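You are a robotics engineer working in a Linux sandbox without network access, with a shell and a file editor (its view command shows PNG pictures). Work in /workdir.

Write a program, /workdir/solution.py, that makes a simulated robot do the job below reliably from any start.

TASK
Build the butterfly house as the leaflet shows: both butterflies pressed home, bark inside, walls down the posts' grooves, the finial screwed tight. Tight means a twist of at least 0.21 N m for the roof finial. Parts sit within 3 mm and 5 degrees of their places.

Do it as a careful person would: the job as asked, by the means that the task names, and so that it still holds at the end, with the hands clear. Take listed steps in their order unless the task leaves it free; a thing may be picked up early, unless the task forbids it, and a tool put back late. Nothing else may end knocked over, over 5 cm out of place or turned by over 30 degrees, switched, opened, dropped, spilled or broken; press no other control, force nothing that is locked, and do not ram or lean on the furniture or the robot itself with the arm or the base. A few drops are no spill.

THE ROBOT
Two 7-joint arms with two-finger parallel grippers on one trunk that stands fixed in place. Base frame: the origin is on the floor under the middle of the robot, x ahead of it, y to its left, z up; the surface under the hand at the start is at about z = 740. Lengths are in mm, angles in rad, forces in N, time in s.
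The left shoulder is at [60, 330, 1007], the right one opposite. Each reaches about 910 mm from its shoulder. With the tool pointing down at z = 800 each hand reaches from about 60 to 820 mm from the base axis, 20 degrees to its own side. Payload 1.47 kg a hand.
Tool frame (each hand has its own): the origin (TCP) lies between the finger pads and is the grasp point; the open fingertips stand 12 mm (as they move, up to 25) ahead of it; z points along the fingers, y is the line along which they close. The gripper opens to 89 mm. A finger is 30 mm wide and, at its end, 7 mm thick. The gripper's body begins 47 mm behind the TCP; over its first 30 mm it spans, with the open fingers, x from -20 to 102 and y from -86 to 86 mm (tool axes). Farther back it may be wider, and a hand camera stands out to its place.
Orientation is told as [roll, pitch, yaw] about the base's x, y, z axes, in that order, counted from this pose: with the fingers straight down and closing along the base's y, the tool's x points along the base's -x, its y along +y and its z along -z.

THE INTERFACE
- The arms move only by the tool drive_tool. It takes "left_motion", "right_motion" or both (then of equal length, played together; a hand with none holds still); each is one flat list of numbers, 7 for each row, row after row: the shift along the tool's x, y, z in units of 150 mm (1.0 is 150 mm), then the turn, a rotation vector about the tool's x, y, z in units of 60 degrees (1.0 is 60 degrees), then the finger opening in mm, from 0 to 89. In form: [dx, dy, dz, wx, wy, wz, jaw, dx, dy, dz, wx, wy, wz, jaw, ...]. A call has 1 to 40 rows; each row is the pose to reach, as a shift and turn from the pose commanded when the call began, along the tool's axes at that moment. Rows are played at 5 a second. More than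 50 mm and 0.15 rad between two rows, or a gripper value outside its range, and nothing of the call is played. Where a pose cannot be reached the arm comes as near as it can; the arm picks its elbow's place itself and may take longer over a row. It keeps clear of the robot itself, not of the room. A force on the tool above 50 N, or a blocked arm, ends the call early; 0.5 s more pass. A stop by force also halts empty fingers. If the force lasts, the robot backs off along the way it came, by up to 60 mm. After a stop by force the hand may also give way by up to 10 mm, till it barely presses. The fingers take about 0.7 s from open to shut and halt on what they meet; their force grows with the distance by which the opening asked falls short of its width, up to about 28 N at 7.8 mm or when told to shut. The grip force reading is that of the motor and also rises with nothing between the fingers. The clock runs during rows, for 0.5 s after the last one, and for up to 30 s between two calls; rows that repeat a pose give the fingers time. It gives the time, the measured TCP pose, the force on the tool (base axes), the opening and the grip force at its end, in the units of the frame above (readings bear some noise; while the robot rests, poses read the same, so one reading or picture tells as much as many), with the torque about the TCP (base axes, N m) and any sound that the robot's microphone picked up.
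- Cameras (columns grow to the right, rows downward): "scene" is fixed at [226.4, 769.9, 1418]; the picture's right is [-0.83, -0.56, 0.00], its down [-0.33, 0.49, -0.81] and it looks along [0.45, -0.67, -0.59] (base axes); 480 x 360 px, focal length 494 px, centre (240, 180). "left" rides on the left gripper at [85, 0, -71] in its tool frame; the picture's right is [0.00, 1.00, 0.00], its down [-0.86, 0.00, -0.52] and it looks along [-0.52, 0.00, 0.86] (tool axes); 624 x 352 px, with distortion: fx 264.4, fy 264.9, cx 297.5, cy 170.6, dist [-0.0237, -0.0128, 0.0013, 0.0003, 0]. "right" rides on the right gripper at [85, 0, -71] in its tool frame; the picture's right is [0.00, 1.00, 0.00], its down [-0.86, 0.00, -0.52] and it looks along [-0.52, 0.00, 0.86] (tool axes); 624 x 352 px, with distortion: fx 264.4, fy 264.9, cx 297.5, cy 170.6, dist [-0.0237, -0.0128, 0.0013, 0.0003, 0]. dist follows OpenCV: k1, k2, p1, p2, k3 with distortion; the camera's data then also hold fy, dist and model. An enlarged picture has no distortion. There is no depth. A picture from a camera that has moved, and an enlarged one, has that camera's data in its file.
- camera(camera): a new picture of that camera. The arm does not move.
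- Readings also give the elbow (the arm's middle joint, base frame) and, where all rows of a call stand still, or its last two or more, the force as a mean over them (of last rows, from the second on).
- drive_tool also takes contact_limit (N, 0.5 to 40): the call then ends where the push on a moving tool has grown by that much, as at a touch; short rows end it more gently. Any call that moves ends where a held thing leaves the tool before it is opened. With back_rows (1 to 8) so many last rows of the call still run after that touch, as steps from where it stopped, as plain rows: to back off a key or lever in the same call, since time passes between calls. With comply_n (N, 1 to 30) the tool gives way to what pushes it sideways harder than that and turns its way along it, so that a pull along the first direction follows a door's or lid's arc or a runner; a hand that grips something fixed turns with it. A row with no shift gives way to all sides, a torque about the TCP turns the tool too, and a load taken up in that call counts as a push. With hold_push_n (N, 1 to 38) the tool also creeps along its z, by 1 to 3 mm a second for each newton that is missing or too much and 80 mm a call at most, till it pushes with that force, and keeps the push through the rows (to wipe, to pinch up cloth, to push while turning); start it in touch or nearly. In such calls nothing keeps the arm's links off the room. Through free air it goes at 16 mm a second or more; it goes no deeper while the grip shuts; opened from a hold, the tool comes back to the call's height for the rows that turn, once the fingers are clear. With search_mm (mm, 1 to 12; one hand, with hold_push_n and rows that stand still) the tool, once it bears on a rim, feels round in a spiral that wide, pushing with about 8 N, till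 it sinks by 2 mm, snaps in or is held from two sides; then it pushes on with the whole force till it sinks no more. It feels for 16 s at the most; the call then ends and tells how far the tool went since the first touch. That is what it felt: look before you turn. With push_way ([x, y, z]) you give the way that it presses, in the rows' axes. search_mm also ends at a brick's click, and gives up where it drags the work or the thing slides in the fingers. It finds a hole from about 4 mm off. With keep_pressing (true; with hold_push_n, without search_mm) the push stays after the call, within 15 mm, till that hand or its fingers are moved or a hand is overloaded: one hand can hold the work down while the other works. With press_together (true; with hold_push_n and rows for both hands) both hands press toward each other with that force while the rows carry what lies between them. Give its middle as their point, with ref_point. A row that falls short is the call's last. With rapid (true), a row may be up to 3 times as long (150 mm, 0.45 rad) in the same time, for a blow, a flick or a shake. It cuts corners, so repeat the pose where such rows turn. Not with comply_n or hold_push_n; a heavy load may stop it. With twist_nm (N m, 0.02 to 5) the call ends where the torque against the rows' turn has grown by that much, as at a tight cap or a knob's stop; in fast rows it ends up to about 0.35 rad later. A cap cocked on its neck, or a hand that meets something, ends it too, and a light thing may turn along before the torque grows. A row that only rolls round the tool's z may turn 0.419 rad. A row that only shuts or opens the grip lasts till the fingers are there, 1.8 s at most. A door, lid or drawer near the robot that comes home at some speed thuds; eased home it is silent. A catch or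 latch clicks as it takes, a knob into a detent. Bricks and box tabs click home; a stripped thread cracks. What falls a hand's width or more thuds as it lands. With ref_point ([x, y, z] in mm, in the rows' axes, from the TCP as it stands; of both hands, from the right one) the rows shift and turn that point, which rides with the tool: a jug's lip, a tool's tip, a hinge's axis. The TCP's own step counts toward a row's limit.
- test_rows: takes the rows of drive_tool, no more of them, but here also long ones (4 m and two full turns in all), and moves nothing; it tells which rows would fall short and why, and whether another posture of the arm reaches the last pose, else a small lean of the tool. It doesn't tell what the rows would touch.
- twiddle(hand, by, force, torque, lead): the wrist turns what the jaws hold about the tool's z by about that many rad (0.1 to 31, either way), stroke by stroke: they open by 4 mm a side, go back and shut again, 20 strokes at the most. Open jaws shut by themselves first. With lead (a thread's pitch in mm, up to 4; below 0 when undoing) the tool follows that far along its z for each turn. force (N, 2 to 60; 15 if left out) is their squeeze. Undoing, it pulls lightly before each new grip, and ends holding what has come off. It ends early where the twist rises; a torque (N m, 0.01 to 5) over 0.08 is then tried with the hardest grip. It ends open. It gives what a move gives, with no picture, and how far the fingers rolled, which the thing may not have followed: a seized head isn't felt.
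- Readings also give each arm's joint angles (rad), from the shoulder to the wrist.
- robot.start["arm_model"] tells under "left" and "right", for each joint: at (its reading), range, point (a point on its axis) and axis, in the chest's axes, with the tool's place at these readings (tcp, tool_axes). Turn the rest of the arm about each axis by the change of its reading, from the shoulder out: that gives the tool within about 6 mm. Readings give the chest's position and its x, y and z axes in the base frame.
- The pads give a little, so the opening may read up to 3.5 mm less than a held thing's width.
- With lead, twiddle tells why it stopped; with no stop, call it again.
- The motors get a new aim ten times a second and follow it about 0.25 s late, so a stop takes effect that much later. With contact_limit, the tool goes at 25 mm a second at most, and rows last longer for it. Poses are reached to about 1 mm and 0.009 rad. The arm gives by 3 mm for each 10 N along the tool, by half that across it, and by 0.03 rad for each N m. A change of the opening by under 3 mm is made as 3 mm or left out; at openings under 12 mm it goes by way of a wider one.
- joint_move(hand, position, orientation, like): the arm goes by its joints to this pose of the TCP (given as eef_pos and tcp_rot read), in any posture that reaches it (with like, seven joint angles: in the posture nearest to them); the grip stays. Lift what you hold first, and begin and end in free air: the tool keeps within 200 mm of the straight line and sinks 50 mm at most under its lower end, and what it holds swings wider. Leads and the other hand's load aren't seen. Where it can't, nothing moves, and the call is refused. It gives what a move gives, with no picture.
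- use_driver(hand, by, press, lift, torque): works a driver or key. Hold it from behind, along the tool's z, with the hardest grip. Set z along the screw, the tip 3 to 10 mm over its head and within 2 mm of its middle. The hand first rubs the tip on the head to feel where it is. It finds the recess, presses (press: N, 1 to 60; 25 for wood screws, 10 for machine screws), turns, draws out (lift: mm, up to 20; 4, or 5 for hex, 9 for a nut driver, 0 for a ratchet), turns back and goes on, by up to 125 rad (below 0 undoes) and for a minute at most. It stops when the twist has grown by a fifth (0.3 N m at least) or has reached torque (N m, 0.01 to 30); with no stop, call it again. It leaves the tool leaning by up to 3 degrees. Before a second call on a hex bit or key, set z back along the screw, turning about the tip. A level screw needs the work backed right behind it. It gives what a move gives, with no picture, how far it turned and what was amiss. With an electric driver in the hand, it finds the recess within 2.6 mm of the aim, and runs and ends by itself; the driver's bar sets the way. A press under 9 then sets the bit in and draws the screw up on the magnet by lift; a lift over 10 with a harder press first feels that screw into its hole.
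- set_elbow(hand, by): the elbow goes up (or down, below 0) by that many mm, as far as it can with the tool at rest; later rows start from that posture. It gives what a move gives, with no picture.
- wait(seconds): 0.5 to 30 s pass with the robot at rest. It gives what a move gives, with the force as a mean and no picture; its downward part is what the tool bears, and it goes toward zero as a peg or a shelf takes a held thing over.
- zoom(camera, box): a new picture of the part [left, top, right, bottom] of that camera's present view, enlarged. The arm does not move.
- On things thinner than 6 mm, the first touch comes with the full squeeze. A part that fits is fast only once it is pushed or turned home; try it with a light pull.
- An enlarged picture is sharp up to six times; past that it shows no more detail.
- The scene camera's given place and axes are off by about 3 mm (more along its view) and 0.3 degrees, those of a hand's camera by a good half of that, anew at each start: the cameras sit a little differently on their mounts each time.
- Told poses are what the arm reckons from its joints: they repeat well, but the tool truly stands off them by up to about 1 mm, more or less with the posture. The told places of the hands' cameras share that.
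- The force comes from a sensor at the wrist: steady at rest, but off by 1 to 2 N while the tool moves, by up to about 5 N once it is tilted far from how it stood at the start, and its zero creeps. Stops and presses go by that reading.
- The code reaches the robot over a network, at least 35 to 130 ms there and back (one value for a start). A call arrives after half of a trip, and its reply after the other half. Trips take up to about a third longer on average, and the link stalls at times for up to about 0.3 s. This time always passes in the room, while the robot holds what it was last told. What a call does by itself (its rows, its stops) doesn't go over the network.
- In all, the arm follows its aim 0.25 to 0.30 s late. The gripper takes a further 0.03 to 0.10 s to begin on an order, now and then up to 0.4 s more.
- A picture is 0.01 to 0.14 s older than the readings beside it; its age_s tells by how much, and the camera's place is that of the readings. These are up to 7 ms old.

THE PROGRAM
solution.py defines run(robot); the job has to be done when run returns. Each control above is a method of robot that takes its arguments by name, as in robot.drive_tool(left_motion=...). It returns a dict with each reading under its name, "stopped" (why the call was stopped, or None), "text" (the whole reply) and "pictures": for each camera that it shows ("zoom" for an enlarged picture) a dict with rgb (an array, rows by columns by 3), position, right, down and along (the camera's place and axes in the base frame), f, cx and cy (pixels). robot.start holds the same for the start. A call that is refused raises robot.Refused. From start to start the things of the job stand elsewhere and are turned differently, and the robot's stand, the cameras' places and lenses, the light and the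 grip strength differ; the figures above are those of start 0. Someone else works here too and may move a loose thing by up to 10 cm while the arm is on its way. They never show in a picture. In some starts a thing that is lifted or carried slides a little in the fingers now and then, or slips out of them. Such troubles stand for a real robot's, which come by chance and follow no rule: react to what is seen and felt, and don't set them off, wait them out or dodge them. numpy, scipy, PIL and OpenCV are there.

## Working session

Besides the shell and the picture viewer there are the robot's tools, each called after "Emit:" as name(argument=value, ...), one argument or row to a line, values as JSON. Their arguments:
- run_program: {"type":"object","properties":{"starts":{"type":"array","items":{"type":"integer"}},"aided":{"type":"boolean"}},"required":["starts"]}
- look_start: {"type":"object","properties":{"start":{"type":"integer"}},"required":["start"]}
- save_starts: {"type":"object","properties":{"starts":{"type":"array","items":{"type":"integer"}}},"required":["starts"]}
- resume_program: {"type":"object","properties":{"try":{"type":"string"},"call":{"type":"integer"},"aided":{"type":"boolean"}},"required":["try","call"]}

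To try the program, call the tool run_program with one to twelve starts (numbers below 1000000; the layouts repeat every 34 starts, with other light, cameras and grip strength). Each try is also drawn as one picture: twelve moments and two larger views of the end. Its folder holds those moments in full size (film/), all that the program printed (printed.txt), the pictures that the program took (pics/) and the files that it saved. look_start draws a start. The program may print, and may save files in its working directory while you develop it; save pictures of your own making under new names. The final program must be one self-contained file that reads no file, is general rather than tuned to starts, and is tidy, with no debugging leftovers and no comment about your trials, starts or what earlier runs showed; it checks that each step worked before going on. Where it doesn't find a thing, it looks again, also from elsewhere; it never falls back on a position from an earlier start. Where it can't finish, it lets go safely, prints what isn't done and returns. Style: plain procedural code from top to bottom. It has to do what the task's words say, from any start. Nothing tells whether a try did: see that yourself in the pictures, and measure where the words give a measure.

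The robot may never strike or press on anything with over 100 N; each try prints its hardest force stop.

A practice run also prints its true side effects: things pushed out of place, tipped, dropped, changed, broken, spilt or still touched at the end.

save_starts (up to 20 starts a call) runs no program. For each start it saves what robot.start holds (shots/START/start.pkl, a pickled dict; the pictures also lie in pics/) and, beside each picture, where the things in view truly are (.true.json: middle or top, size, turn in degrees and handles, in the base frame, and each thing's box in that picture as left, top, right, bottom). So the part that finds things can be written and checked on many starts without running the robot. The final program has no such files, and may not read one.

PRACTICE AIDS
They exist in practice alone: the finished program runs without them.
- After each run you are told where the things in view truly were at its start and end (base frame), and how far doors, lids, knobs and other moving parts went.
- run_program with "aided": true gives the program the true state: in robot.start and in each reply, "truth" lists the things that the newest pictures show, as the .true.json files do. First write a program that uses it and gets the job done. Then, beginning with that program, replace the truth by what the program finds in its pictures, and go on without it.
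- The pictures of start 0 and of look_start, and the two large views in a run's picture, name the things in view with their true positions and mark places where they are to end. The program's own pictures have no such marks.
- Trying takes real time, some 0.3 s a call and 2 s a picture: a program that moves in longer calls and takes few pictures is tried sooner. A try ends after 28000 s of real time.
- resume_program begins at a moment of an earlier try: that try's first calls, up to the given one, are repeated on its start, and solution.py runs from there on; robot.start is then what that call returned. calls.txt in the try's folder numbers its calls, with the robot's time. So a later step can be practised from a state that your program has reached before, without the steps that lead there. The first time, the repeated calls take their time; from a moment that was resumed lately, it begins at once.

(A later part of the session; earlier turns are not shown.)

```bash
cd /workdir && cat src/c_fit.py src/d_robot.py
```

```text
# ---------------------------------------------------------------- fitting a model to the edges in pictures

FINEST = 0.17


def project(view, points):
    """Pixels and depths of points."""
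    d = at(view["from base"], points)
    depth = np.maximum(d[..., 2], 1.0)
    return d[..., :2] / depth[..., None] * view["f"] + view["centre"], d[..., 2]


def in_picture(view, pixels, border=0):
    height, width = view["rgb"].shape[:2]
    return (pixels >= border).all(-1) & (pixels[..., 0] <= width - 1 - border) & (pixels[..., 1] <= height - 1 - border)


def hidden(points, eye, blockers):
    """Which points have a solid between them and the eye. A blocker is (solids, pose, how far it is widened)."""
    covered = np.zeros(len(points), bool)
    for solids, T, widen in blockers:
        start, end = at(inv(T), points), at(inv(T), eye)
        way = end - start
        for piece in solids:
            middle = (piece["low"] + piece["high"]) / 2
            nearest = np.clip(((middle - start) * way).sum(1) / (way * way).sum(1), 0, 1)
            near = ~covered & (norm(start + nearest[:, None] * way - middle) < norm(piece["high"] - middle) + widen + 1)
            if near.any():
                planes = piece["planes"]
                offset = start[near] @ planes[:, :3].T + planes[:, 3] - widen
                rate = way[near] @ planes[:, :3].T
                t = -offset / np.where(np.abs(rate) < 1e-9, 1e-9, rate)
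                enter, leave = np.where(rate <= -1e-9, t, 0).max(1), np.where(rate > -1e-9, t, 1).min(1)
                covered[near] = np.maximum(enter, 0) < np.minimum(leave, 1)
    return covered


def visible_edges(model, T, view, blockers, most=350):
    """Edge points that a view should show: their places, pixels, normals in the picture and lengths.

    Lengths in the picture count in steps of one pixel, or of FINEST mm where that is more; a normal is one step long."""
    eye = view["eye"]
    sight = at(inv(T), eye) - model["edge"]
    outline = ((sight * model["n1"]).sum(1) > 0) != ((sight * model["n2"]).sum(1) > 0)
    use = outline | ~model["smooth"]
    points = at(T, model["edge"][use])
    pixels, depth = project(view, points)
    step = np.maximum(1, FINEST * view["f"] / depth.clip(30))
    along = project(view, at(T, (model["edge"] + model["along"])[use]))[0] - pixels
    length = norm(along) / step * ((depth > 30) & in_picture(view, pixels, 4))
    spacing = max(3.0, length.sum() / (2 * most))
    count = np.diff(np.floor(np.cumsum(np.r_[0, length]) / spacing))
    index = np.flatnonzero(count)
    index = index[~hidden(points[index], eye, [(model["solids"], T, -0.12)] + blockers)]
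    normals = unit(along[index]) @ np.array([[0, 1], [-1, 0]]) * step[index, None]
    return points[index], pixels[index], normals, count[index] * spacing


def pixel_rates(view, points, normals, about):
    """How far each point moves along its normal in the picture for a shift and a turn about a point."""
    d, normals = at(view["from base"], points), normals / norm(normals)[:, None] ** 2
    rate = np.c_[normals, -(normals * d[:, :2]).sum(1) / d[:, 2]] * (view["f"] / d[:, 2:]) @ view["from base"][:3, :3]
    return np.c_[rate, np.cross(points - about, rate)]


def edge_peaks(view, pixels, normals, reach):
    """The changes of colour met along each normal: their offsets in steps and their strengths (0 to 1)."""
    offsets = np.arange(-reach - 2, reach + 3, dtype=float)
    line = pixels[:, None] + offsets[:, None] * normals[:, None]
    across = (normals @ np.array([[0, 1], [-1, 0]]))[:, None]
    profile = sum(cv2.remap(view["smooth"], (line + k * across).astype(np.float32), None, cv2.INTER_LINEAR,
                            borderMode=cv2.BORDER_REPLICATE) for k in (-1.5, 0, 1.5)) / 3
    slope = norm(profile[:, 2:] - profile[:, :-2]) / 2
    before, here, after = slope[:, :-2], slope[:, 1:-1], slope[:, 2:]
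    contrast = here / (1.5 + 0.018 * profile[:, 2:-2].mean(-1))
    strength = contrast ** 2 / (1 + contrast ** 2) * ((here > before) & (here >= after))
    for k in (2, 3):
        wider = np.pad(here, ((0, 0), (k, k)))
        strength *= here > 0.3 * np.maximum(wider[:, :-2 * k], wider[:, 2 * k:])
    where = offsets[2:-2] + 0.5 * (after - before) / np.maximum(2 * here - before - after, 1e-6) * (strength > 0)
    best = np.argsort(-strength, axis=1)[:, :min(8, reach + 1)]
    return np.take_along_axis(where, best, 1), np.take_along_axis(strength, best, 1)


def doubt(shift, tilt, yaw, height=None):
    """Standard errors of a pose in the base's axes (mm and degrees), as a matrix."""
    return np.diag([shift, shift, shift if height is None else height, tilt * DEG, tilt * DEG, yaw * DEG])


def search_edges(rates, where, strength, weight, start, spread):
    """A random search, narrowing down, for the step that brings the most edge points onto peaks."""
    centre, root = start, np.eye(len(start)) * spread
    reach = int(np.abs(where).max()) + 2
    grid = np.arange(-reach, reach + 0.1, 0.5)
    rows = np.arange(len(rates))[:, None]
    for _ in range(7):
        blur = np.clip(0.35 * np.median(norm(rates @ root)), 1.2, 6)
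        table = (strength[..., None] * np.exp(-0.5 * ((where[..., None] - grid) / blur) ** 2)).max(1)
        table = (table - table.mean(1, keepdims=True) * min(1, reach / blur / 8)) * weight[:, None]
        tries = centre + RNG.normal(size=(700, len(start))) @ root.T
        tries[0] = centre
        cell = np.clip(np.rint((rates @ (tries - start).T + reach) * 2).astype(int), 0, len(grid) - 1)
        score = table[rows, cell].sum(0) / weight.sum() - 0.004 * (tries ** 2).sum(1)
        elite = tries[np.argsort(-score)[:40]]
        centre = elite[:10].mean(0)
        root = np.linalg.cholesky((elite - centre).T @ (elite - centre) / 40 + 1e-8 * np.eye(len(start)))
    return centre


def settle(rates, where, strength, weight, start, states, blurs):
    """Draws each state's edge points onto their nearest peaks. Returns the states, their information and their matches."""
    for blur in blurs:
        miss = where - ((states - start) @ rates.T)[..., None]
        likely = strength * np.exp(-0.5 * (miss / blur) ** 2)
        miss = np.take_along_axis(miss, likely.argmax(2)[..., None], 2)[..., 0]
        trust = likely.max(2) * weight / 12
        information = (trust[:, None] * rates.T) @ rates + np.eye(len(start))
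        states = states + np.linalg.solve(information, ((trust * miss) @ rates - states)[..., None])[..., 0]
    miss = where - ((states - start) @ rates.T)[..., None]
    return states, information, (strength * np.exp(-0.5 * (miss / 1.2) ** 2)).max(2) @ weight / weight.sum()


def hop(rates, where, strength, weight, start, centre):
    """The best of the states that are met along the least certain directions."""
    loose = np.linalg.eigh((rates.T * weight) @ rates)[1][:, :2].T
    tries = np.r_[[start], centre + np.multiply.outer(np.linspace(-2.4, 2.4, 21), loose).reshape(-1, len(start))]
    states, _, matches = settle(rates, where, strength, weight, start, tries, (4, 2.5, 1.5, 1.2))
    return states[(matches - 0.004 * (states ** 2).sum(1)).argmax()]


def fit_edges(model, T0, errors, views, blockers, about=None, searches=1):
    """The pose near T0, within its standard errors, at which the model's edges lie on those in the views.

    Views from other arm postures than the last one's get a small shift of their own. Returns the pose, the share
    of the edges found, and the standard errors that remain."""
    about = at(T0, model["middle"]) if about is None else about
    stands = [s for s in dict.fromkeys(v["stand"] for v in views) if s != views[-1]["stand"]]
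    state = np.zeros(6 + 3 * len(stands))
    result = dict(pose=T0, match=0.0, errors=errors, about=about, length=0.0)
    stages = [1.0, 0.5][:searches] + [None, None]
    for number, spread in enumerate(stages):
        step = errors @ state[:6]
        T = shifted(turned(T0, step[3:], about), step[:3])
        rates, where, strength, weight = [], [], [], []
        for view in views:
            own = slice(6 + 3 * stands.index(view["stand"]), 9 + 3 * stands.index(view["stand"])) \
                if view["stand"] in stands else None
            slack = np.hypot(0.6, 0.003 * norm(view["eye"] - about))
            nudge = slack * state[own] if own else np.zeros(3)
            points, pixels, normals, length = visible_edges(model, shifted(T, nudge), view, blockers + view["blockers"])
            if len(points) < 5:
                continue
            rate = pixel_rates(view, points, normals, about + step[:3])
            full = np.zeros((len(points), len(state)))
            full[:, :6] = rate @ errors
            if own:
                full[:, own] = slack * rate[:, :3]
            reach = int(np.clip(2.5 * spread * np.percentile(norm(full), 80), 7, 70)) if spread else 7
            peaks = edge_peaks(view, pixels, normals, reach)
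            for store, value in zip((rates, where, strength, weight), (full, *peaks, length)):
                store.append(value)
        if not rates:
            return result
        rates, where, strength, weight = map(np.concatenate, (rates, where, strength, weight))
        start = state
        if spread:
            few = [values[::1 + len(rates) // 400] for values in (rates, where, strength, weight)]
            state = hop(*few, start, search_edges(*few, start, spread))
        blurs = (2.0, 1.5, 1.2, 1.0) if number < len(stages) - 1 else (1.0, 0.8, 0.7, 0.7)
        (state,), (information,), (match,) = settle(rates, where, strength, weight, start, state[None], blurs)
    step = errors @ state[:6]
    left = errors @ np.linalg.cholesky(np.linalg.inv(information)[:6, :6])
    return dict(pose=shifted(turned(T0, step[3:], about), step[:3]), match=match, errors=left, about=about + step[:3],
                length=weight.sum())


def error_at(fit, point):
    """The standard error of a fit at a point, along the base's axes."""
    return norm(fit["errors"][:3] + np.cross(fit["errors"][3:].T, point - fit["about"]).T)


def make_view(picture, stand, correction=(0, 0, 0)):
    """A picture with its camera's pose; the correction is a shift of the camera along its own axes."""
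    axes = np.array([picture["right"], picture["down"], picture["along"]], float).T
    axes = Rotation.from_matrix(axes).as_matrix()
    eye = picture["position"] + axes @ correction
    rgb = np.asarray(picture["rgb"])
    return dict(rgb=rgb, smooth=cv2.GaussianBlur(rgb.astype(np.float32), (0, 0), 0.7), f=picture["f"], stand=stand,
                centre=np.array([picture["cx"], picture["cy"]]) - 0.5, eye=eye, blockers=[],
                **{"from base": inv(pose(eye, axes))})


# ---------------------------------------------------------------- moving and looking

OTHER = {"left": "right", "right": "left"}
ABOVE_ALL = TABLE + 270


class Trouble(Exception):
    """A step did not go as meant."""


def order(control, **arguments):
    try:
        reply = getattr(NOW["robot"], control)(**arguments)
    except NOW["robot"].Refused as refusal:
        raise Trouble(f"{control} was refused: {refusal}")
    NOW["read"].update(reply)
    NOW["heard"] += str(reply.get("heard", ""))
    NOW["at rest"] = control in ("wait", "zoom")
    return reply


def rest():
    """Lets the arms come to rest, before they look or measure."""
    if not NOW["at rest"]:
        order("wait", seconds=0.5)


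def reading(hand, name):
    return np.array(NOW["read"][f"{hand}_{name}"], float)


def tool(hand):
    return pose(reading(hand, "eef_pos"), Rotation.from_euler("xyz", reading(hand, "tcp_rot")).as_matrix() @ DOWN)


def play(hand, poses, **options):
    """Moves the tool through poses, one to a row. Tells whether it got to the last one without a stop."""
    for first in range(0, len(poses), 20):
        part = poses[first:first + 20]
        steps = [inv(NOW["aim"][hand]) @ T for T in part]
        rows = [float(v) for step in steps for v in (*step[:3, 3] / 150, *rotvec(step) / (60 * DEG), NOW["gap"][hand])]
        reply = order("drive_tool", **{hand + "_motion": rows}, **options)
        distance, angle = apart(tool(hand), part[-1])
        if reply["stopped"] or distance > 3.5 or angle > 2 or "hold_push_n" in options:
            NOW["aim"][hand] = tool(hand)
            return False
        NOW["aim"][hand] = part[-1]
    return True


def glide(hand, goal, speed=120, **options):
    """Moves the tool straight to a pose. Tells whether it got there without a stop."""
    start = NOW["aim"][hand]
    step = inv(start) @ goal
    count = int(max(norm(step[:3, 3]) / (speed / 5), norm(rotvec(step)) / 0.12)) + 1
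    return play(hand, [start @ pose(step[:3, 3] * k / count, rot(rotvec(step) * k / count)) for k in range(1, count + 1)],
                **options)


def steer(hand, goal, **options):
    """Moves the tool so that it will read this pose."""
    return glide(hand, goal @ inv(tool(hand)) @ NOW["aim"][hand], **options)


def set_gap(hand, gap):
    NOW["gap"][hand] = gap
    order("drive_tool", **{hand + "_motion": [0.0] * 6 + [float(gap)]})


def riders(hand):
    """The balls that ride on a tool: the gripper's and those of what it holds, also as it would hang after a slide."""
    thing = load(hand)
    balls = gripper_balls(round(float(reading(hand, "finger_gap")) / 4) * 4, True)
    if thing is None:
        return balls
    parts = [(thing["grip"], thing), (shifted(thing["grip"], -15 * tool(hand)[2, :3]), thing)]
    parts += [(thing["grip"] @ t["seat"], t) for t in members(thing)]
    return np.concatenate([balls] + [placed(T, part_balls(t["kind"])) for T, t in parts])


def sway_of(thing):
    """By how many degrees a thing may tilt on its way."""
    return 10 if members(thing) else 20 if thing["kind"] == "floor" else 40


def arm_things(hand):
    """An arm and its load, as things that the other one has to keep clear of."""
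    frames, thing = forward(hand, reading(hand, "joint angles")), load(hand)
    return [dict(kind=kind, pose=frames[k]) for kind, k in (("hand", 7), ("wrist", 7), ("forearm", 4))] \
        + ([dict(kind=thing["kind"], pose=frames[7] @ thing["grip"])] if thing else [])


def within_range(balls, thing):
    """Which balls could meet a thing if someone had moved it."""
    near = np.zeros(balls.shape[:-1], bool)
    for piece in SHAPES[thing["kind"]]["solids"]:
        points = at(thing["pose"], piece["points"])
        centre = points[:, :2].mean(0)
        near |= (norm(balls[..., :2] - centre) < norm(points[:, :2] - centre).max() + 100) \
            & (balls[..., 2] - balls[..., 3] < points[:, 2].max() + 10)
    return near


def swing(hand, q):
    """Takes an arm to a posture by its joints. Tells whether it got there."""
    T = forward(hand, q)[7]
    reply = order("joint_move", hand=hand, position=T[:3, 3].tolist(), like=q.tolist(),
                  orientation=Rotation.from_matrix(T[:3, :3] @ DOWN).as_euler("xyz").tolist())
    arrived = not reply["stopped"] and apart(tool(hand), T)[0] < 5
    NOW["aim"][hand] = T if arrived else tool(hand)
    return arrived


def travel(hand, goal):
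    """Takes an arm to a posture, around whatever stands in the way.

    In free air an empty hand goes by its joints. Near things it first makes sure that they still stand there, and
    it feels its way down."""
    things = [t for t in obstacles() if t["kind"] != "leaflet"]
    unknown = [dict(kind="haze", pose=np.eye(4))] if lost() and lowest(hand) > ABOVE_ALL - 15 else []
    way = find_way(hand, reading(hand, "joint angles"), goal, riders(hand), obstacles() + arm_things(OTHER[hand]) + unknown,
                   load(hand) and sway_of(load(hand)))
    if way is None:
        raise Trouble("there is no free way")
    for a, b in zip(way, way[1:]):
        tools = forward(hand, np.linspace(a, b, 21))[7]
        count = int(20 * max(max(d / 24, angle / 6) for d, angle in map(apart, tools, tools[1:]))) + 1
        Q = np.linspace(a, b, count + 1)
        tools = forward(hand, Q)[7]
        balls = placed(tools, riders(hand))
        near = np.array([within_range(balls[1:], t) for t in things] + [balls[1:, :, 2] < TABLE + 50])
        sinking = ((balls[:-1, :, 2] - balls[1:, :, 2]) * near.any(0)).max(1) > 3
        care = np.where(sinking, 2, near.any((0, 2)) | bool(load(hand)))
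        for level, run in itertools.groupby(range(count), care.__getitem__):
            run = list(run)
            for part in np.array_split(run, len(run) // 9 + 1 if level else int(np.abs(b - a).max() * len(run) / count / 1.7) + 1):
                if norm(tools[part[-1] + 1, :2, 3] - tool(hand)[:2, 3]) > 30:
                    check_ahead(hand, [t for t, close in zip(things, near) if t["kind"] in BIG and close[part].any()])
                if not (play(hand, tools[part + 1], **dict(contact_limit=10) if level == 2 else {}) if level
                        else swing(hand, Q[part[-1] + 1])):
                    if level == 2 and clearance(placed(tool(hand), riders(hand)), things) > 0:
                        steer(hand, tools[part[0]], speed=60)
                    raise Trouble("the arm stopped on its way")
    if np.abs(reading(hand, "joint angles") - goal).max() > 0.3 and clearance(placed(tool(hand), riders(hand)), things) > 12:
        swing(hand, goal)


def go_to(hand, T):
    way = reach(hand, [T], obstacles() + arm_things(OTHER[hand]))
    if way is None:
        raise Trouble("a pose is out of reach")
    travel(hand, way[0][0])


def lowest(hand):
    return placed(tool(hand), riders(hand))[:, 2].min()


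def rise(hand):
    """Takes a hand up above everything on the bench."""
    if lowest(hand) < ABOVE_ALL:
        q = follow(hand, reading(hand, "joint angles")[None], shifted(tool(hand), (ABOVE_ALL + 15 - lowest(hand)) * Z))
        if np.isfinite(q).all():
            with contextlib.suppress(Trouble):
                travel(hand, q[0])


def leaning(place, heading, lean, roll=0):
    """A tool pose that points down and leans toward a heading; with no roll the camera is on the near side."""
    return pose(place, rot(Z * heading * DEG) @ rot(-Y * lean * DEG) @ DOWN @ rot(Z * roll * DEG))


def facing(place, point):
    """A tool pose from which the camera sees a point well above the fingers."""
    x, y, z = np.subtract(point, place)
    return leaning(place, np.arctan2(y, x) / DEG, np.clip(np.arctan2(np.hypot(x, y) + 90, -z) / DEG - 27, 0, 48))


def park(hand, watched=(570, 0, 800)):
    """Takes a hand out of the other one's way, with its camera toward a point."""
    T = facing((420, SIDE[hand] * 490, 1130), watched)
    distance, angle = apart(tool(hand), T)
    if distance > 10 or angle > 12:
        go_to(hand, T)


def arm_blockers(hand):
    return [(gripper_solids(round(float(reading(hand, "finger_gap")))), tool(hand), 2.0)] \
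        + [(SHAPES[t["kind"]]["solids"], t["pose"], 0.0) for t in arm_things(hand)[1:3]]


def blockers(*but):
    """What may hide these things from a camera: the other things, wherever they stand or are held."""
    return [(SHAPES[t["kind"]]["solids"], t["pose"], -0.1 if any(t is b["base"] for b in but) else 1.0)
            for t in obstacles(*but) if t["kind"] != "leaflet"] \
        + [(SHAPES[t["kind"]]["solids"], tool(t["held"]) @ t["grip"], 2.0)
           for t in NOW["things"] if t["held"] and not any(t is b for b in but)]


def take_view(hand, box):
    rest()
    picture = order("zoom", camera=hand, box=[float(v) for v in box])["pictures"]["zoom"]
    view = make_view(picture, (hand, *np.rint(NOW["aim"][hand][:3, 3] / 20)), NOW["mount"][hand])
    view.update(hand=hand, tool=tool(hand), gap=float(reading(hand, "finger_gap")))
    view["blockers"] = [(gripper_solids(round(view["gap"]))[:-3], view["tool"], 1.5), *arm_blockers(OTHER[hand])]
    return view


def zoom(hand, points, margin=1.2):
    """An enlarged view from a hand's camera that holds these points."""
    lens = NOW["robot"].start["pictures"][hand]
    size = np.array(lens["rgb"].shape[1::-1], float)
    rays = at(inv(tool(hand) @ CAMERA), points)
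    least = min(max(1 / 12, lens["f"] / rays[:, 2].clip(10).mean() / 16), 1 / 2)
    rays = (rays[:, :2] / np.maximum(rays[:, 2:], 10)).clip((-1.3, -0.75), (1.3, 0.75))
    r2 = (rays ** 2).sum(1, keepdims=True)
    pixels = rays * (1 + lens["dist"][0] * r2 + lens["dist"][1] * r2 ** 2) * lens["f"] + (lens["cx"], lens["cy"])
    half = size * np.clip((np.ptp(pixels, axis=0) / size).max() * margin / 2, least, 1 / 2)
    middle = ((pixels.min(0) + pixels.max(0)) / 2).clip(half, size - half)
    return take_view(hand, np.r_[middle - half, middle + half])


def mount_error(view):
    """How far a hand's camera sits off its told place, along its own axes, from the rims of the finger pads."""
    half, tip = view["gap"] / 2, tip_reach(view["gap"]) - 0.7
    pads = shape([box((-15, 13), (side * half, side * (half + 0.1)), (tip - 28, tip)) for side in (-1, 1)], step=0.5)
    x, y, z = pads["edge"].T
    rims = (np.abs(y) < half + 0.01) & ((z > tip - 0.01) | (x < -14.99))
    pads.update({key: pads[key][rims] for key in EDGE_DATA})
    fit = fit_edges(pads, view["tool"], doubt(2.5, 0.02, 0.02), [dict(view, blockers=[])], [], view["eye"], 2)
    return view["from base"][:3, :3] @ (view["tool"] - fit["pose"])[:3, 3] if fit["match"] > 0.6 else None
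```

```bash
cd /workdir && cat src/e_find.py
```

```text
# ---------------------------------------------------------------- finding things

# Brightness, red less green and green less blue (logarithms, counted from the bench's wood), and their spreads.
TINTS = {"wood": (-0.08, -0.01, 0, 0.3, 0.03, 0.04), "ivory": (0.1, -0.11, -0.16, 0.35, 0.04, 0.06),
         "slate": (-0.5, -0.22, -0.25, 0.3, 0.04, 0.04), "pink": (-0.45, 0.41, -0.34, 0.3, 0.08, 0.07),
         "teal": (-0.75, -0.75, -0.12, 0.4, 0.2, 0.08), "yellow": (-0.4, 0.1, 0.9, 0.3, 0.08, 0.3),
         "cedar": (-0.35, 0.25, 0.19, 0.25, 0.05, 0.06), "red": (-0.66, 0.87, -0.07, 0.3, 0.16, 0.08),
         "brown": (-1.2, 0.17, 0.05, 0.4, 0.09, 0.07), "copper": (-0.6, 0.52, 0.45, 0.6, 0.17, 0.22),
         "green": (-0.68, -0.7, 0.45, 0.35, 0.25, 0.17), "navy": (-0.8, -0.33, -0.7, 0.45, 0.18, 0.25),
         "black": (-1.4, -0.05, -0.1, 0.45, 0.08, 0.14)}
# How much each tint speaks for a colour that is made up of several.
MIXES = {"orange": dict(copper=1, cedar=1, black=0.5, brown=0.5, navy=-2), "black": dict(black=1, brown=0.7),
         "blue": dict(navy=1, slate=0.5, black=0.5, copper=-2, cedar=-1), "pine": dict(wood=0, ivory=0, cedar=0),
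         "copper": dict(copper=1, cedar=0.7, red=0.5, brown=0.3), "brown": dict(brown=1, black=0.3),
         "ivory": dict(ivory=1, wood=-0.1)}
BEARINGS = np.array([(np.sqrt(1 - z * z) * np.cos(2.4 * k), np.sqrt(1 - z * z) * np.sin(2.4 * k), z)
                     for k, z in enumerate(np.linspace(-0.997, 0.997, 300))])
# Where the hands look from: x, y to the hand's own side, heading and lean.
STATIONS = ((575, 230, 0, 28), (500, 160, 35, 30), (640, 400, -25, 30), (690, 170, 0, 38), (480, 330, -10, 12))


def backdrop(view, known):
    """For each pixel, the depth and the colour of what is known to be there."""
    height, width = view["rgb"].shape[:2]
    grid = np.stack(np.meshgrid(np.arange(0.5, width, 2), np.arange(0.5, height, 2)), -1)
    rays = np.dstack([(grid - view["centre"]) / view["f"], np.ones(grid.shape[:2])]) @ view["from base"][:3, :3]
    x, y, _ = (view["eye"] + rays * (TABLE - view["eye"][2]) / np.minimum(rays[..., 2:], -0.01)).transpose(2, 0, 1)
    depth, colour = np.full(x.shape, 5000.0), np.where((x > 400) & (np.abs(y) < 560), "wood", "ivory").astype(object)
    for solids, T, widen in known + view["blockers"]:
        for piece in solids:
            pixels, ahead = project(view, at(T, piece["points"]))
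            (left, top), (right, bottom) = (np.array([pixels.min(0) - 8, pixels.max(0) + 10]) / 2).clip(0, width).astype(int)
            patch = np.s_[top:bottom, left:right]
            if ahead.max() > 1 and rays[patch].size:
                normals = piece["planes"][:, :3] @ T[:3, :3].T
                rate = rays[patch] @ normals.T + 1e-9
                t = (1.5 - piece["planes"][:, 3] - normals @ (view["eye"] - T[:3, 3])) / rate
                enter, leave = np.where(rate < 0, t, 0).max(-1), np.where(rate > 0, t, 5000).min(-1)
                hit = (enter < leave) & (enter < depth[patch]) & (leave > 15)
                depth[patch][hit], colour[patch][hit] = enter[hit], piece["colour"]
    return (np.repeat(np.repeat(v, 2, 0), 2, 1)[:height, :width] for v in (depth, colour))


def evidence(view, colours, known):
    """For each colour a map that is 1 where the picture shows it unlooked for and -1 where it shows the backdrop."""
    if "shares" not in view:
        log = np.log((view["smooth"] + 10) / (NOW["wood"][view["hand"]] + 10)).astype(np.float32)
        tint = np.stack([log.mean(-1), log[..., 0] - log[..., 1], log[..., 1] - log[..., 2]], -1)
        likely = {name: (1 + (((tint - np.float32(v[:3])) / np.float32(v[3:])) ** 2).sum(-1) / 6) ** -5 / np.prod(v[3:])
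                  for name, v in TINTS.items()}
        total = sum(likely.values()) + 0.3
        view["shares"] = {name: value / total for name, value in likely.items()}
    depth, behind = backdrop(view, known)
    masks = {name: np.zeros(depth.shape, bool) for name in TINTS}
    for colour in set(behind[::2, ::2].ravel()):
        for name, weight in MIXES.get(colour, {colour: 1}).items():
            if name in TINTS and weight >= 0.5:
                masks[name] |= behind == colour
    maps = []
    for colour in colours:
        mix = MIXES.get(colour, {colour: 1})
        maps.append(-0.3 + sum(share * (0.3 + np.where(masks[name], min(0, mix.get(name, -1)), mix.get(name, -0.3)))
                               for name, share in view["shares"].items()))
    return np.pad(np.array(maps), ((0, 0), (1, 1), (1, 1))), np.pad(depth, 1)


def colour_scorer(model, views, known):
    """A function that tells for poses how much of a thing's colour they account for, and how purely; and the pixels
    of its rarest colour, as rays, with the points of the model that have that colour."""
    few = slice(None, None, len(model["skin"]) // 200 + 1)
    skin, normal, area = (model[key][few] for key in ("skin", "normal", "area"))
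    colours, index = np.unique(model["colour"][few], return_inverse=True)
    sights = [(view, *evidence(view, colours, known)) for view in views]
    if "bare" not in model:
        covered = hidden(np.tile(skin, (len(BEARINGS), 1)), np.repeat(BEARINGS * 2000, len(skin), 0), [(model["solids"], np.eye(4), -0.1)])
        model["bare"] = ~covered.reshape(len(BEARINGS), -1) | (BEARINGS @ normal.T < 0.02)

    def score(poses):
        R, place = poses[:, :3, :3], poses[:, None, :3, 3]
        points, total, seen = skin @ R.transpose(0, 2, 1) + place, 0, area.sum() / 50
        for view, maps, depths in sights:
            pixels, depth = project(view, points)
            x, y = np.rint(pixels + 1).clip(0, np.array(depths.shape[::-1]) - 1).astype(int).transpose(2, 0, 1)
            toward = unit((view["eye"] - place) @ R - skin)
            weight = (toward * normal).sum(-1).clip(0) * area * (depth < depths[y, x] + 6) \
                * model["bare"][(toward.mean(1) @ BEARINGS.T).argmax(1)]
            total, seen = total + (maps[index, y, x] * weight).sum(1), seen + weight.sum(1)
        return total / (area.sum() / 4 * len(views)), total / seen

    counts = sum((maps > 0.5).sum((1, 2)) for _, maps, _ in sights) + 1e9 * (np.bincount(index) < 0.1 * len(index))
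    key = np.where(counts < 8, np.inf, counts).argmin()
    rays = []
    for view, maps, _ in sights:
        pixels = np.argwhere(maps[key] > 0.5)[:, ::-1] - 1
        ways = np.c_[(pixels - view["centre"]) / view["f"], np.ones(len(pixels))] @ view["from base"][:3, :3]
        rays.append(np.c_[np.tile(view["eye"], (len(ways), 1)), ways][ways[:, 2] < -0.1])
    return score, np.concatenate(rays), skin[index == key]


def on_rays(rays, heights):
    return rays[:, :3] + rays[:, 3:] * ((heights - rays[:, 2]) / rays[:, 5])[:, None]


def seats_for(thing):
    """The seats of racks and house that a part could be in: each with its base and its pose there."""
    seats = [(rack, T) for rack in things_of(*SEATS) for kinds, T in SEATS[rack["kind"]] if thing["kind"] in kinds]
    seats += [(things_of("floor")[0], T) for step in STEPS for kind, T, _ in step if kind == thing["kind"]]
    return [(base, T) for base, T in seats if base["pose"] is not None
            and all(t is thing or norm((t["seat"] - T)[:3, 3]) > 8 for t in members(base))]


def candidates(thing, model, views, known):
    """Likely poses of a thing, the best first: its score, the pose, and whether it rests flat or in a seat."""
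    kind, middle = thing["kind"], model["middle"]
    score, rays, skin = colour_scorer(model, views, known)
    poses = [base["pose"] @ T @ yawed(yaw) for base, T in seats_for(thing) for yaw in range(0, 360, 20 if kind in BUTTERFLIES else 360)]
    found = [(score(T[None])[0][0] + 0.05, T, True) for T in poses]
    spots = on_rays(rays, TABLE + 25)
    cell, crowd = np.unique(np.rint(spots[:, :2] / model["size"] * 3), axis=0, return_inverse=True, return_counts=True)[1:]
    chance = (spots[:, 0] > 350) * (spots[:, 0] < LEAFLET - 6) * (np.abs(spots[:, 1]) < 850) * np.minimum(1, 25 / crowd[cell.ravel()])
    rests = [resting(kind, *rest)[:3, :3] for rest in RESTS.get(kind, ((0, 0),))]
    classes = [([rest], True) for rest in rests] + [(rests + [np.eye(3)], False)] * (kind not in ("floor", *SEATS))
    corners = model["corners"][::len(model["corners"]) // 100 + 1]
    others = obstacles(thing, *members(thing)) * (kind not in SEATS)
    for turns, flat in classes if chance.any() else ():
        count = 1200 if flat else 3000
        tilt = RNG.normal(size=(count, 3)) * (0.45, 0.2, 0) * (RNG.random((count, 3)) < 0.7) * (not flat)
        R = spin(2, RNG.uniform(-np.pi, np.pi, count)) @ rot(tilt) @ RNG.choice(turns, count)
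        height = TABLE - (R[:, 2] @ corners.T).min(1) + 20 * (RNG.random(count) < 0.3) * (not flat)
        points = np.einsum("nij,nj->ni", R, RNG.choice(skin, count))
        tries = np.tile(np.eye(4), (count, 1, 1))
        tries[:, :3, :3] = R
        tries[:, :3, 3] = on_rays(rays[RNG.choice(len(rays), count, p=chance / chance.sum())], height + points[:, 2]) - points
        scores = score(tries)[0] - 9 * (clearance(placed(tries, np.r_[middle, 0][None]), others, 1.0, -np.inf) < 0)
        for _ in range(4):
            best = tries[scores.argmax()]
            scores[(norm(tries[:, :3, :3] @ middle + tries[:, :3, 3] - at(best, middle)) < 0.3 * model["size"])
                   & ((tries[:, :3, :3] * best[:3, :3]).sum((1, 2)) > 2.4)] = -9
            for shrink in (1, 0.6, 0.35, 0.2) if flat else (1, 0.7, 0.5, 0.35, 0.25, 0.15, 0.1):
                steps = RNG.normal(size=(80, 6)) * shrink * (np.arange(80) > 0)[:, None] \
                    * np.r_[0.08 * model["size"] * np.array([1, 1, not flat]), 0.22 * np.array([not flat, not flat, 1])]
                near = np.tile(best, (80, 1, 1))
                near[:, :3, :3] = rot(steps[:, 3:]) @ best[:3, :3]
                near[:, :3, 3] = at(best, middle) + steps[:, :3] - near[:, :3, :3] @ middle
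                near[:, 2, 3] = np.maximum(near[:, 2, 3], TABLE - (near[:, 2, :3] @ corners.T).min(1))
                rated = score(near)[0]
                best = near[rated.argmax()]
            room = clearance(placed(best, part_balls(kind)), others, 20.0, -np.inf)
            if room > -9 and (flat or room < 12):
                found.append((rated.max() - 0.06 * (not flat), best, flat))
    return sorted(found, key=lambda c: -c[0])


def twins(kind, T):
    """The poses that look nearly the same as this one."""
    poses = [T]
    if kind in ("floor", "bark rack"):
        poses.append(T @ turned(np.eye(4), Z * np.pi, SHAPES[kind]["middle"]))
    if kind == "post rack":
        poses += [T @ pose((x, 0, 0)) for x in (-50, 50)]
    if kind == "post":
        poses += [T @ yawed(yaw) for yaw in (90, 180, 270)]
    if T[2, 2] < 0.8 and kind in ("post", "cup", "side wall", "front wall"):
        poses += [upended(kind, U) for U in poses]
    return poses


def sees(hand, point):
    x, y, z = at(inv(tool(hand) @ CAMERA), point)
    return abs(x) < z and -0.6 * z < y < 0.6 * z and not hidden(point[None], at(tool(hand), CAMERA[:3, 3]), arm_blockers(OTHER[hand]))[0]


def close_views(hand, kind, T):
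    """An enlarged view of a thing and, if it is tall, one of its top."""
    corners = SHAPES[kind]["corners"]
    views = [zoom(hand, at(T, np.r_[corners, corners + 150 * Z * (kind in SEATS)]), 1.15 + 25 / SHAPES[kind]["size"])]
    if kind in ("post", "bark", *WALLS):
        views.append(zoom(hand, at(T, corners[corners[:, 2] > corners[:, 2].max() - 12]), 1.7))
    return views


def loose_errors(model, T, shift):
    """Standard errors for a thing that may lie in any way: each turn moves its skin by about as much as the shift."""
    skin = model["skin"] - model["middle"]
    radii = np.sqrt((skin ** 2).sum(1).mean() - (skin ** 2).mean(0))
    return np.kron(np.eye(2), T[:3, :3]) @ np.diag(np.r_[[shift] * 3, np.minimum(shift / radii, 0.25)])


def level_errors(thing, model, T, shift):
    """Standard errors for a thing that rests flat or in a seat."""
    tilt = 0.25 if thing["kind"] in BIG else 1.5 if T[2, 2] > 0.9 or thing["kind"] not in SMALL else 4
    return doubt(shift, tilt, min(12, 130 * shift / model["size"]), 1.0)


def best_fit(fits):
    """Of rival fits, the one that accounts for most edges."""
    return max(fits, key=lambda fit: (fit["match"] - 0.3) * fit["length"] ** 0.5)


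def has_its_colour(thing, T, views, known):
    """Whether a thing's colour is there, more than that of its like."""
    family = next((kinds for kinds in (WALLS, BUTTERFLIES) if thing["kind"] in kinds), ())
    purity = {kind: colour_scorer(SHAPES[kind], views, known)[0](T[None])[1][0] for kind in {thing["kind"], *family}}
    return purity[thing["kind"]] >= max(0.3 if thing["kind"] == "cup" else -0.1, *purity.values())


def settle_in(thing, T):
    """Notes a thing's pose, and the seat that it is in; unless another thing takes up that room."""
    for base, seat in seats_for(thing):
        off = at(inv(base["pose"] @ seat), alike(thing["kind"], T, base["pose"] @ seat)[:3, 3])
        highest = 125 if thing["kind"] in WALLS and base["kind"] == "floor" else 13
        if norm(off[:2]) < 6 and -7 < off[2] < highest and abs(T[2, 2]) > 0.98:
            return seat_in(thing, base, alike(thing["kind"], T, base["pose"] @ seat) if T[2, 2] < 0 else T)
    if thing["kind"] in SEATS or clearance(placed(T, part_balls(thing["kind"])), obstacles(thing, *members(thing), *things_of("leaflet")), 1.0) > -7:
        seat_in(thing, None, T)


def find(thing, views):
    """Looks for a thing in overviews from where the hands stand, and checks the likely places in enlarged views."""
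    kind, model, known = thing["kind"], model_of(thing), blockers(thing, *members(thing))
    ranked = candidates(thing, model, views, known)
    for _ in range(4):
        if thing["pose"] is not None or not ranked or ranked[0][0] < 0.08:
            return
        T = ranked[0][1]
        middle = at(T, model["middle"])
        hands = sorted((hand for hand in HANDS if sees(hand, middle)), key=lambda hand: -norm(tool(hand)[:3, 3] - middle))
        close = [view for hand in hands for view in close_views(hand, kind, T)[:1 + (hand == hands[-1])]]
        here = [c for c in sorted(candidates(thing, model, close[:len(hands)], known) if close else (), key=lambda c: -c[0])
                if norm(at(c[1], model["middle"]) - middle) < 0.4 * model["size"]]
        here = [c for c in here if c[0] > 0.7 * here[0][0]][:6 if kind in SMALL else 2] + ranked[:1]
        ranked = [c for c in ranked if norm(at(c[1], model["middle"]) - middle) > 0.3 * model["size"]]
        if close:
            fit = best_fit(fit_edges(model, U, level_errors(thing, model, U, shift) if flat else loose_errors(model, U, shift),
                                     close, known, searches=2)
                           for _, T, flat in here for U in twins(kind, T) for shift in (3, 8)[:1 + (kind in BIG)])
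            if fit["match"] > (0.5 if kind in BIG else 0.58) and fit["length"] > 150 \
                    and has_its_colour(thing, fit["pose"], close[:len(hands)], known):
                settle_in(thing, fit["pose"])


def check_stock(rack):
    """Looks at each part that a rack should hold, and at how it is turned."""
    hand = min(HANDS, key=lambda h: norm(at(tool(h), CAMERA[:3, 3]) - rack["pose"][:3, 3]))
    for thing in members(rack):
        kind, known = thing["kind"], blockers(thing)
        views = close_views(hand, kind, thing["pose"])
        fit = best_fit(fit_edges(SHAPES[kind], T, doubt(1.2, 1.5, 1.5, 0.7), views, known, searches=2)
                       for T in twins(kind, thing["pose"]))
        if fit["match"] > 0.45 and has_its_colour(thing, fit["pose"], views[:1], known):
            seat_in(thing, rack, fit["pose"])
        else:
            lose(thing)


def overview(hand):
    """A view of the bench from a hand; the first one also gauges the camera and the light."""
    if hand not in NOW["gauged"] and not load(hand):
        error = mount_error(take_view(hand, (130, 200, 470, 352)))
        if error is not None:
            NOW["mount"][hand] = error
            NOW["gauged"].add(hand)
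    view = take_view(hand, (45, 0, 555, 288))
    if hand not in NOW["wood"]:
        bench = np.array(list(itertools.product(range(430, 850, 10), range(-550, 550, 10), [TABLE])))
        pixels = project(view, bench)[0]
        x, y = pixels[in_picture(view, pixels) & ~hidden(bench, view["eye"], view["blockers"])].astype(int).T
        NOW["wood"][hand] = np.median(view["smooth"][y, x], axis=0)
    return view


def is_fixed(thing):
    return thing["done"] and thing["kind"] in ("finial", *BUTTERFLIES)


def lost():
    return [t for t in NOW["things"] if t["pose"] is None and t["base"] is None and not t["held"]]


def look_for_lost():
    """Checks what is known, then looks over the bench from more and more places until every thing is found."""
    for number, (x, y, heading, lean) in enumerate(STATIONS):
        if number and not lost():
            break
        hands = [hand for hand in HANDS if not load(hand) or number > 1]
        for hand in hands:
            if not load(hand) and NOW["gap"][hand] < 89:
                set_gap(hand, 89)
            rise(hand)
        for hand in sorted(hands, key=lambda h: SIDE[h] * tool(h)[1, 3]) * 2:
            station = leaning((x, SIDE[hand] * y, 1150), SIDE[hand] * heading, lean, 180)
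            with contextlib.suppress(Trouble):
                if load(hand):
                    park(hand)
                elif apart(tool(hand), station)[0] > 10:
                    go_to(hand, station)
        views = [overview(hand) for hand in HANDS]
        for thing in NOW["things"] if number == 0 else ():
            if thing["pose"] is not None and not (thing["held"] or thing["kind"] == "leaflet" or is_fixed(thing)):
                if is_gone(thing, sorted(HANDS, key=lambda hand: norm((tool(hand) - thing["pose"])[:3, 3]))):
                    lose(thing)
        for thing in NOW["things"]:
            if any(thing is t for t in lost()):
                find(thing, views)
                if thing["kind"] in SEATS and thing["pose"] is not None:
                    check_stock(thing)
    return not lost()


# ---------------------------------------------------------------- keeping track of things

def at_rest(thing):
    """A thing's noted pose, made to agree with what it rests on; and whether it rests flat or in a seat."""
    T = thing["pose"]
    if thing["base"]:
        return at_rest(thing["base"])[0] @ thing["seat"], True
    height = at(T, SHAPES[thing["kind"]]["corners"])[:, 2].min() - TABLE
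    tilt = np.arccos(T[2, 2].clip(-1, 1)) / DEG
    if abs(height) < 5 and tilt < 3:
        return yawed(np.arctan2(T[1, 0], T[0, 0]) / DEG, (T[0, 3], T[1, 3], TABLE)), True
    if abs(height) < 4 and any(abs(tilt - rest[0]) < 4 for rest in RESTS.get(thing["kind"], ())):
        return shifted(T, -height * Z), True
    return T, False


def fit_anew(thing, views, shifts):
    """The best fit of a thing near its noted pose, of those that are tried with these standard errors."""
    model, known = model_of(thing), blockers(thing, *members(thing))
    T, flat = at_rest(thing)
    fits = []
    for shift in shifts:
        if not fits or fits[0]["match"] < 0.8:
            errors = level_errors(thing, model, T, shift) if flat else loose_errors(model, T, shift)
            fits.append(fit_edges(model, T, errors, views, known, searches=2))
    return max(fits, key=lambda fit: fit["match"] + 0.03 * (fit is fits[0]))


def refit(thing, views):
    """Notes a thing's pose anew. Tells whether it is there."""
    fit = fit_anew(thing, views, (2, 6))
    if fit["match"] > 0.5:
        seat_in(thing, thing["base"], fit["pose"])
    return fit["match"] > 0.5


def is_gone(thing, hands):
    """Whether a thing has left its noted place, as far as these hands can see. A small shift is just noted."""
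    gone = False
    for hand in hands:
        if sees(hand, at(thing["pose"], SHAPES[thing["kind"]]["skin"].mean(0))):
            fit = fit_anew(thing, close_views(hand, thing["kind"], thing["pose"])[:1], (3,))
            if fit["length"] > 200 and fit["match"] > 0.5:
                if not thing["base"] and apart(fit["pose"], thing["pose"])[0] > 6:
                    set_pose(thing, fit["pose"])
                return False
            gone = gone or fit["length"] > 300 and fit["match"] < (0.3 if thing["base"] else 0.45)
    return gone


def check_ahead(hand, things):
    for thing in things:
        if is_gone(thing, (OTHER[hand], hand)):
            lose(thing)
            raise Trouble(f"the {thing['kind']} is not where it was")
```

```bash
cd /workdir && cat src/f_plan.py
```

```text
# ---------------------------------------------------------------- choosing grasps and places to change grip

# A handle: its centre, the axis along which the jaws close, the width there, and pairs of the tool's lean about that
# axis and how far the fingertips go past the centre. The shallow ones are for a part that lies flat.
HANDLES = {
    "floor": [((0, 0, 218), rot(Z * a * DEG) @ X, 6, ((0, 18), (20, 16), (-20, 16))) for a in (60, 90, 120)],
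    "post": [((0, 0, z), axis, 20, [(side * lean, depth) for lean, depth in leans for side in (-1, 1) if lean or side > 0])
             for axis in (X, Y) for z, leans in ((137, ((0, 16), (22, 14), (45, 12))),
                                                 (128, ((45, -2), (65, 2), (90, 7.5))), (75, ((90, 7.5),)))],
    **dict.fromkeys(WALLS, [((0, 0, 129), X, 80, ((0, 9), (10, 8), (20, 7), (30, 6), (40, 5), (60, 5))),
                            ((0, 0, 129), X, 80, ((90, 1.5), (70, -3), (50, -9))), ((0, 0, 60), X, 80, ((90, 1.5),))]),
    "bark": [((0, 0, 101), X, 40, ((0, 14), (20, 13), (35, 12), (50, 10), (70, 10), (90, 3), (65, -2.7), (45, -8.7))),
             ((10, 0, 104), Y, 10, ((35, 10), (50, 10), (70, 10))), ((0, 0, 62), X, 40, ((90, 3),))],
    "roof": [((0, 0, 60), X, 32, ((0, 11), (20, 6), (35, 2)))],
    "cup": [((0, 0, 22), X, 30, ((0, 7), (20, 2), (45, 2), (70, 4), (90, 10), (110, 4), (135, 2))),
            ((0, 0, 10), X, 30, ((135, 6), (180, 12)))],
    "finial": [((0, 0, 11), X, 28.6, ((0, 8), (70, 7), (90, 8), (110, 7), (130, 3))),
               ((0, 0, 15), X, 28.6, ((30, 5), (45, 2), (60, 4)))],
    **dict.fromkeys(BUTTERFLIES, [((0, 4, 54), X, 47.5, [(lean, 8) for lean in range(-100, 81, 20)]),
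                                  ((0, 0, 33), X, 14, ((-90, 6), (90, 6), (-110, 5))), ((0, 0, 10), X, 13.4, ((-100, 4), (100, 4))),
                                  ((0, 1, 52), Y, 33.5, ((0, 12), (-20, 12), (20, 12), (-80, 6), (80, 6)))]),
}
BACK_OFF = 60
RISE = 35
ANYWHERE = dict(pose=pose((570, 0, TABLE)), place=dict(sunk=0), cost=50)


@functools.cache
def grasps(kind):
    """The ways to hold a part: the tool's pose in the part's frame, the openings, and how awkward that is."""
    found = []
    for centre, axis, width, leans in HANDLES[kind]:
        for (lean, depth), side in itertools.product(leans, (1, -1)):
            if lean == 0 and side < 0 and kind in SYMMETRY:
                continue
            z = rot(axis * lean * DEG) @ -Z
            H = pose(centre + z * (depth - tip_reach(width)), np.c_[np.cross(side * axis, z), side * axis, z])
            foot = at(inv(H @ CAMERA), (0, 0, 0))
            hidden_foot = abs(foot[1]) > 0.6 * foot[2] or unit(at(H, CAMERA[:3, 3]))[2] > np.cos(12 * DEG)
            found.append(dict(tool=H, width=width, open=min(89, round(width) + 14), lean=abs(lean), number=len(found),
                              cost=abs(lean) / 25 + 1.5 * hidden_foot + max(0, -depth) / 4))
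    return found


def held_grasp(thing):
    return dict(thing["grasp"], tool=inv(thing["grip"]))


def spot(kind, T, base, sunk, drops=(0,)):
    """A place for a part: its alike poses, what it sits in and how deep. Drops are heights to let it slide from."""
    turns = np.arange(0, 360, 360 / SYMMETRY.get(kind, 1))
    if len(turns) > 4 and abs(T[2, 2]) < 0.8:
        turns = np.add.outer((0, 180), (0, -12, 12, -24, 24)).ravel() - np.arctan2(T[2, 0], T[2, 1]) / DEG
    poses = [T @ yawed(turn) for turn in turns]
    if kind in ("bark", "back wall") and T[2, 2] < 0.8:
        poses += [upended(kind, U) for U in poses]
    return dict(poses=poses, base=base, sunk=sunk, drops=drops)


def origin(base):
    return base["pose"] if base else np.eye(4)


def present_spot(thing):
    deep = thing["base"] is not None and thing["base"]["kind"] == "floor" and thing["kind"] in ("roof", "finial")
    return spot(thing["kind"], thing["pose"], thing["base"], TABLE + 244 - thing["pose"][2, 3] if deep else 10)


def tool_path(grasp, T, rise):
    """The tool's poses at a part, backed off from it and raised with it."""
    U = T @ grasp["tool"]
    return [U, U @ pose((0, 0, -BACK_OFF)), shifted(U, rise * Z)]


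def room_for(grasp, path, others):
    """The least room that the gripper has along such a path."""
    there, back, raised = path
    opened = np.array([shifted(there, k * (back - there)[:3, 3]) for k in (0, 0.3, 0.6, 1)])
    shut = np.array([shifted(there, k * (raised - there)[:3, 3]) for k in (0, 0.15, 0.5, 1)])
    room = clearance(placed(opened[0], gripper_balls(grasp["open"])), others, 6.0)
    if room > -3:
        room = min(clearance(placed(poses, gripper_balls(gap)), others, 6.0).min()
                   for poses, gap in ((opened, grasp["open"]), (shut, round(grasp["width"]))))
    return room


def foot_of(kind, T):
    corners = SHAPES[kind]["corners"]
    return at(T, corners[corners[:, 2] < 15])


def way_at(thing, place, hand, grasp):
    """The best way for a hand to take or leave a part at a place with a grasp, or None."""
    others, ways = obstacles(thing, *members(thing)), []
    for T in place["poses"]:
        if (T @ grasp["tool"])[2, 2] > 0.2:
            continue
        for drop in place["drops"]:
            path = tool_path(grasp, shifted(T, drop * Z), place["sunk"] + RISE - drop)
            if not within_reach(hand, path):
                break
            room = room_for(grasp, path, others)
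            if room > 0:
                arm = reach(hand, path, others)
                if arm:
                    mouth = foot_of(thing["kind"], shifted(T, (place["sunk"] + 10) * Z))[::3]
                    unseen = hidden(mouth, at(path[2], CAMERA[:3, 3]), blockers(thing)).mean() if place["base"] else 0
                    failures = sum(0.6 + 1.5 * (number == grasp["number"]) for used, number in thing["failed"] if used == hand)
                    ways.append(dict(hand=hand, grasp=grasp, pose=T, seat=inv(origin(place["base"])) @ T, drop=drop,
                                     postures=arm[0], place=place,
                                     cost=arm[1] + grasp["cost"] / 2 + 2 / (room + 1) + drop / 20 + 2 * unseen + failures))
                break
    return cheapest(ways)


def cost(chain):
    return sum(way["cost"] for way in chain)


def cheapest(ways):
    return min(filter(None, ways), key=lambda way: way["cost"], default=None)


def is_free(thing, T, base):
    """Whether a part has room at this pose in a base."""
    others = [t for t in obstacles(thing, base) if t["base"] is not base]
    return clearance(placed(T, part_balls(thing["kind"])), others, 1.0, -np.inf) > 0 \
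        and all(norm((t["pose"] - T)[:3, 3]) > 8 for t in members(base) if t is not thing)


def table_spots(thing, rest, others, count):
    """The roomiest spots on the table for a part that rests in this way."""
    grid = np.array(list(itertools.product(range(470, 760, 25), range(-450, 451, 25), [TABLE])))
    balls = placed(np.array([shifted(rest, point) for point in grid]), part_balls(thing["kind"])[::3])
    room = clearance(balls, others, 75.0, -np.inf)
    merit = room - np.abs(grid[:, 1]) / 20 - np.abs(grid[:, 0] - 560) / 10
    merit[(room < 15) | (balls[..., 0].min(1) < 425)] = -np.inf
    for _ in range(count):
        if np.isfinite(merit.max()):
            best = grid[merit.argmax()]
            merit[norm(grid - best) < 130] = -np.inf
            yield spot(thing["kind"], shifted(rest, best), None, 0)


def standing_places(thing, *reserved):
    """Free seats in the racks and free spots on the table where a part can be stood and taken anew."""
    kind, places = thing["kind"], []
    yaws = range(0, 360, {"post": 90, **dict.fromkeys(BUTTERFLIES, 45)}.get(kind, 360))
    for rack in things_of(*SEATS):
        for kinds, seat in SEATS[rack["kind"]] if rack["pose"] is not None else ():
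            if kind in kinds and is_free(thing, rack["pose"] @ seat, rack):
                places += [spot(kind, rack["pose"] @ seat @ yawed(yaw), rack, 20 - seat[2, 3]) for yaw in yaws]
    if kind in ("cup", "finial", "roof"):
        places += table_spots(thing, np.eye(4), obstacles(thing) + list(reserved), 4)
    return places


def lying_places(thing, *reserved):
    """Free spots on the table where a part can be laid and taken anew."""
    kind, others = thing["kind"], obstacles(thing) + list(reserved)
    rests = [resting(kind, *rest) for rest in RESTS.get(kind, ()) if 0 < rest[0] < 180]
    rests = sorted(rests, key=lambda rest: -rest[2, :3] @ thing["pose"][2, :3])[:1]
    return [place for rest in rests for yaw in range(0, 360, 45) for place in table_spots(thing, yawed(yaw) @ rest, others, 3)]


def will_do(kind, grasp):
    """Whether a grasp serves for a part's last move: the finial is turned, a butterfly pressed."""
    if kind in BUTTERFLIES:
        return grasp["width"] == 33.5 and grasp["lean"] < 30
    return kind != "finial" or grasp["tool"][2, 2] < -np.cos(4 * DEG)


def moves_to(thing, places):
    """All single moves that bring a part to one of these places."""
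    picks = filter(None, (way_at(thing, present_spot(thing), hand, grasp) for hand in HANDS for grasp in grasps(thing["kind"])))
    return [(pick, drop) for pick in picks for place in places
            for drop in [way_at(thing, place, pick["hand"], pick["grasp"])] if drop]


def can_carry(thing, pick, drop):
    """Whether a part and what sits in it have a free way from where they are taken to where they are left."""
    grasp = pick["grasp"]
    parts = [(np.eye(4), thing)] + [(t["seat"], t) for t in members(thing)]
    balls = [placed(inv(grasp["tool"]) @ T, part_balls(t["kind"])) for T, t in parts] + [gripper_balls(grasp["open"], True)]
    return find_way(pick["hand"], pick["postures"][2], drop["postures"][2], np.concatenate(balls),
                    obstacles(thing, *members(thing)), sway_of(thing), 16) is not None


def route(thing, goal, effort):
    """The cheapest way to bring a part to its goal: a list of (way to take, way to leave).

    Effort 0 allows one move, and 1 up to three. With 2, a part that lies awkwardly is just put down anywhere else."""
    kind = thing["kind"]
    places = [present_spot(thing), goal]
    holds = [(hand, grasp) for hand in HANDS for grasp in grasps(kind)] \
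        + ([(thing["held"], held_grasp(thing))] if thing["held"] else [])

    @functools.cache
    def way(place, hold):
        if place == 0 and thing["held"]:
            return dict(cost=0) if hold == len(holds) - 1 else None
        return way_at(thing, places[place], *holds[hold])

    def extended(chains, wanted):
        longer = {}
        for place in range(2, len(places)):
            arrivals = [chain + [way(place, hold)] for hold, chain in chains.items() if way(place, hold)]
            for hold in wanted if arrivals else ():
                if way(place, hold):
                    chain = min(arrivals, key=cost) + [way(place, hold)]
                    longer[hold] = min(longer.get(hold, chain), chain, key=cost)
        return longer

    fresh = range(2 * len(grasps(kind)))
    last = [hold for hold, (hand, grasp) in enumerate(holds)
            if will_do(kind, grasp) and thing["failed"].count((hand, grasp["number"])) < 2 and way(1, hold)]
    first = {hold: [way(0, hold)] for hold in range(len(holds)) if last and way(0, hold)}
    ends = {hold: chain for hold, chain in first.items() if hold in last}
    for more in (standing_places, lying_places) if first and effort == 1 else ():
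        if not ends:
            places += more(thing)
            ends = extended(first, [hold for hold in last if hold in fresh])
    if first and effort == 1 and not ends:
        ends = extended(extended(first, [hold for hold in fresh if hold not in first]), [hold for hold in last if hold in fresh])
    chains = [chain + [way(1, hold)] for hold, chain in ends.items()]
    if effort == 2 and not thing["base"]:
        chains = [chain + [ANYWHERE] for chain in first.values()]
    chain = min(chains, key=cost, default=[])
    return list(zip(chain[::2], chain[1::2]))


def goal_for(seat, floor):
    kind, T, sunk = seat
    return spot(kind, floor["pose"] @ T, floor, sunk, (33, 39, 46, 56) if kind in WALLS else (0,))
```

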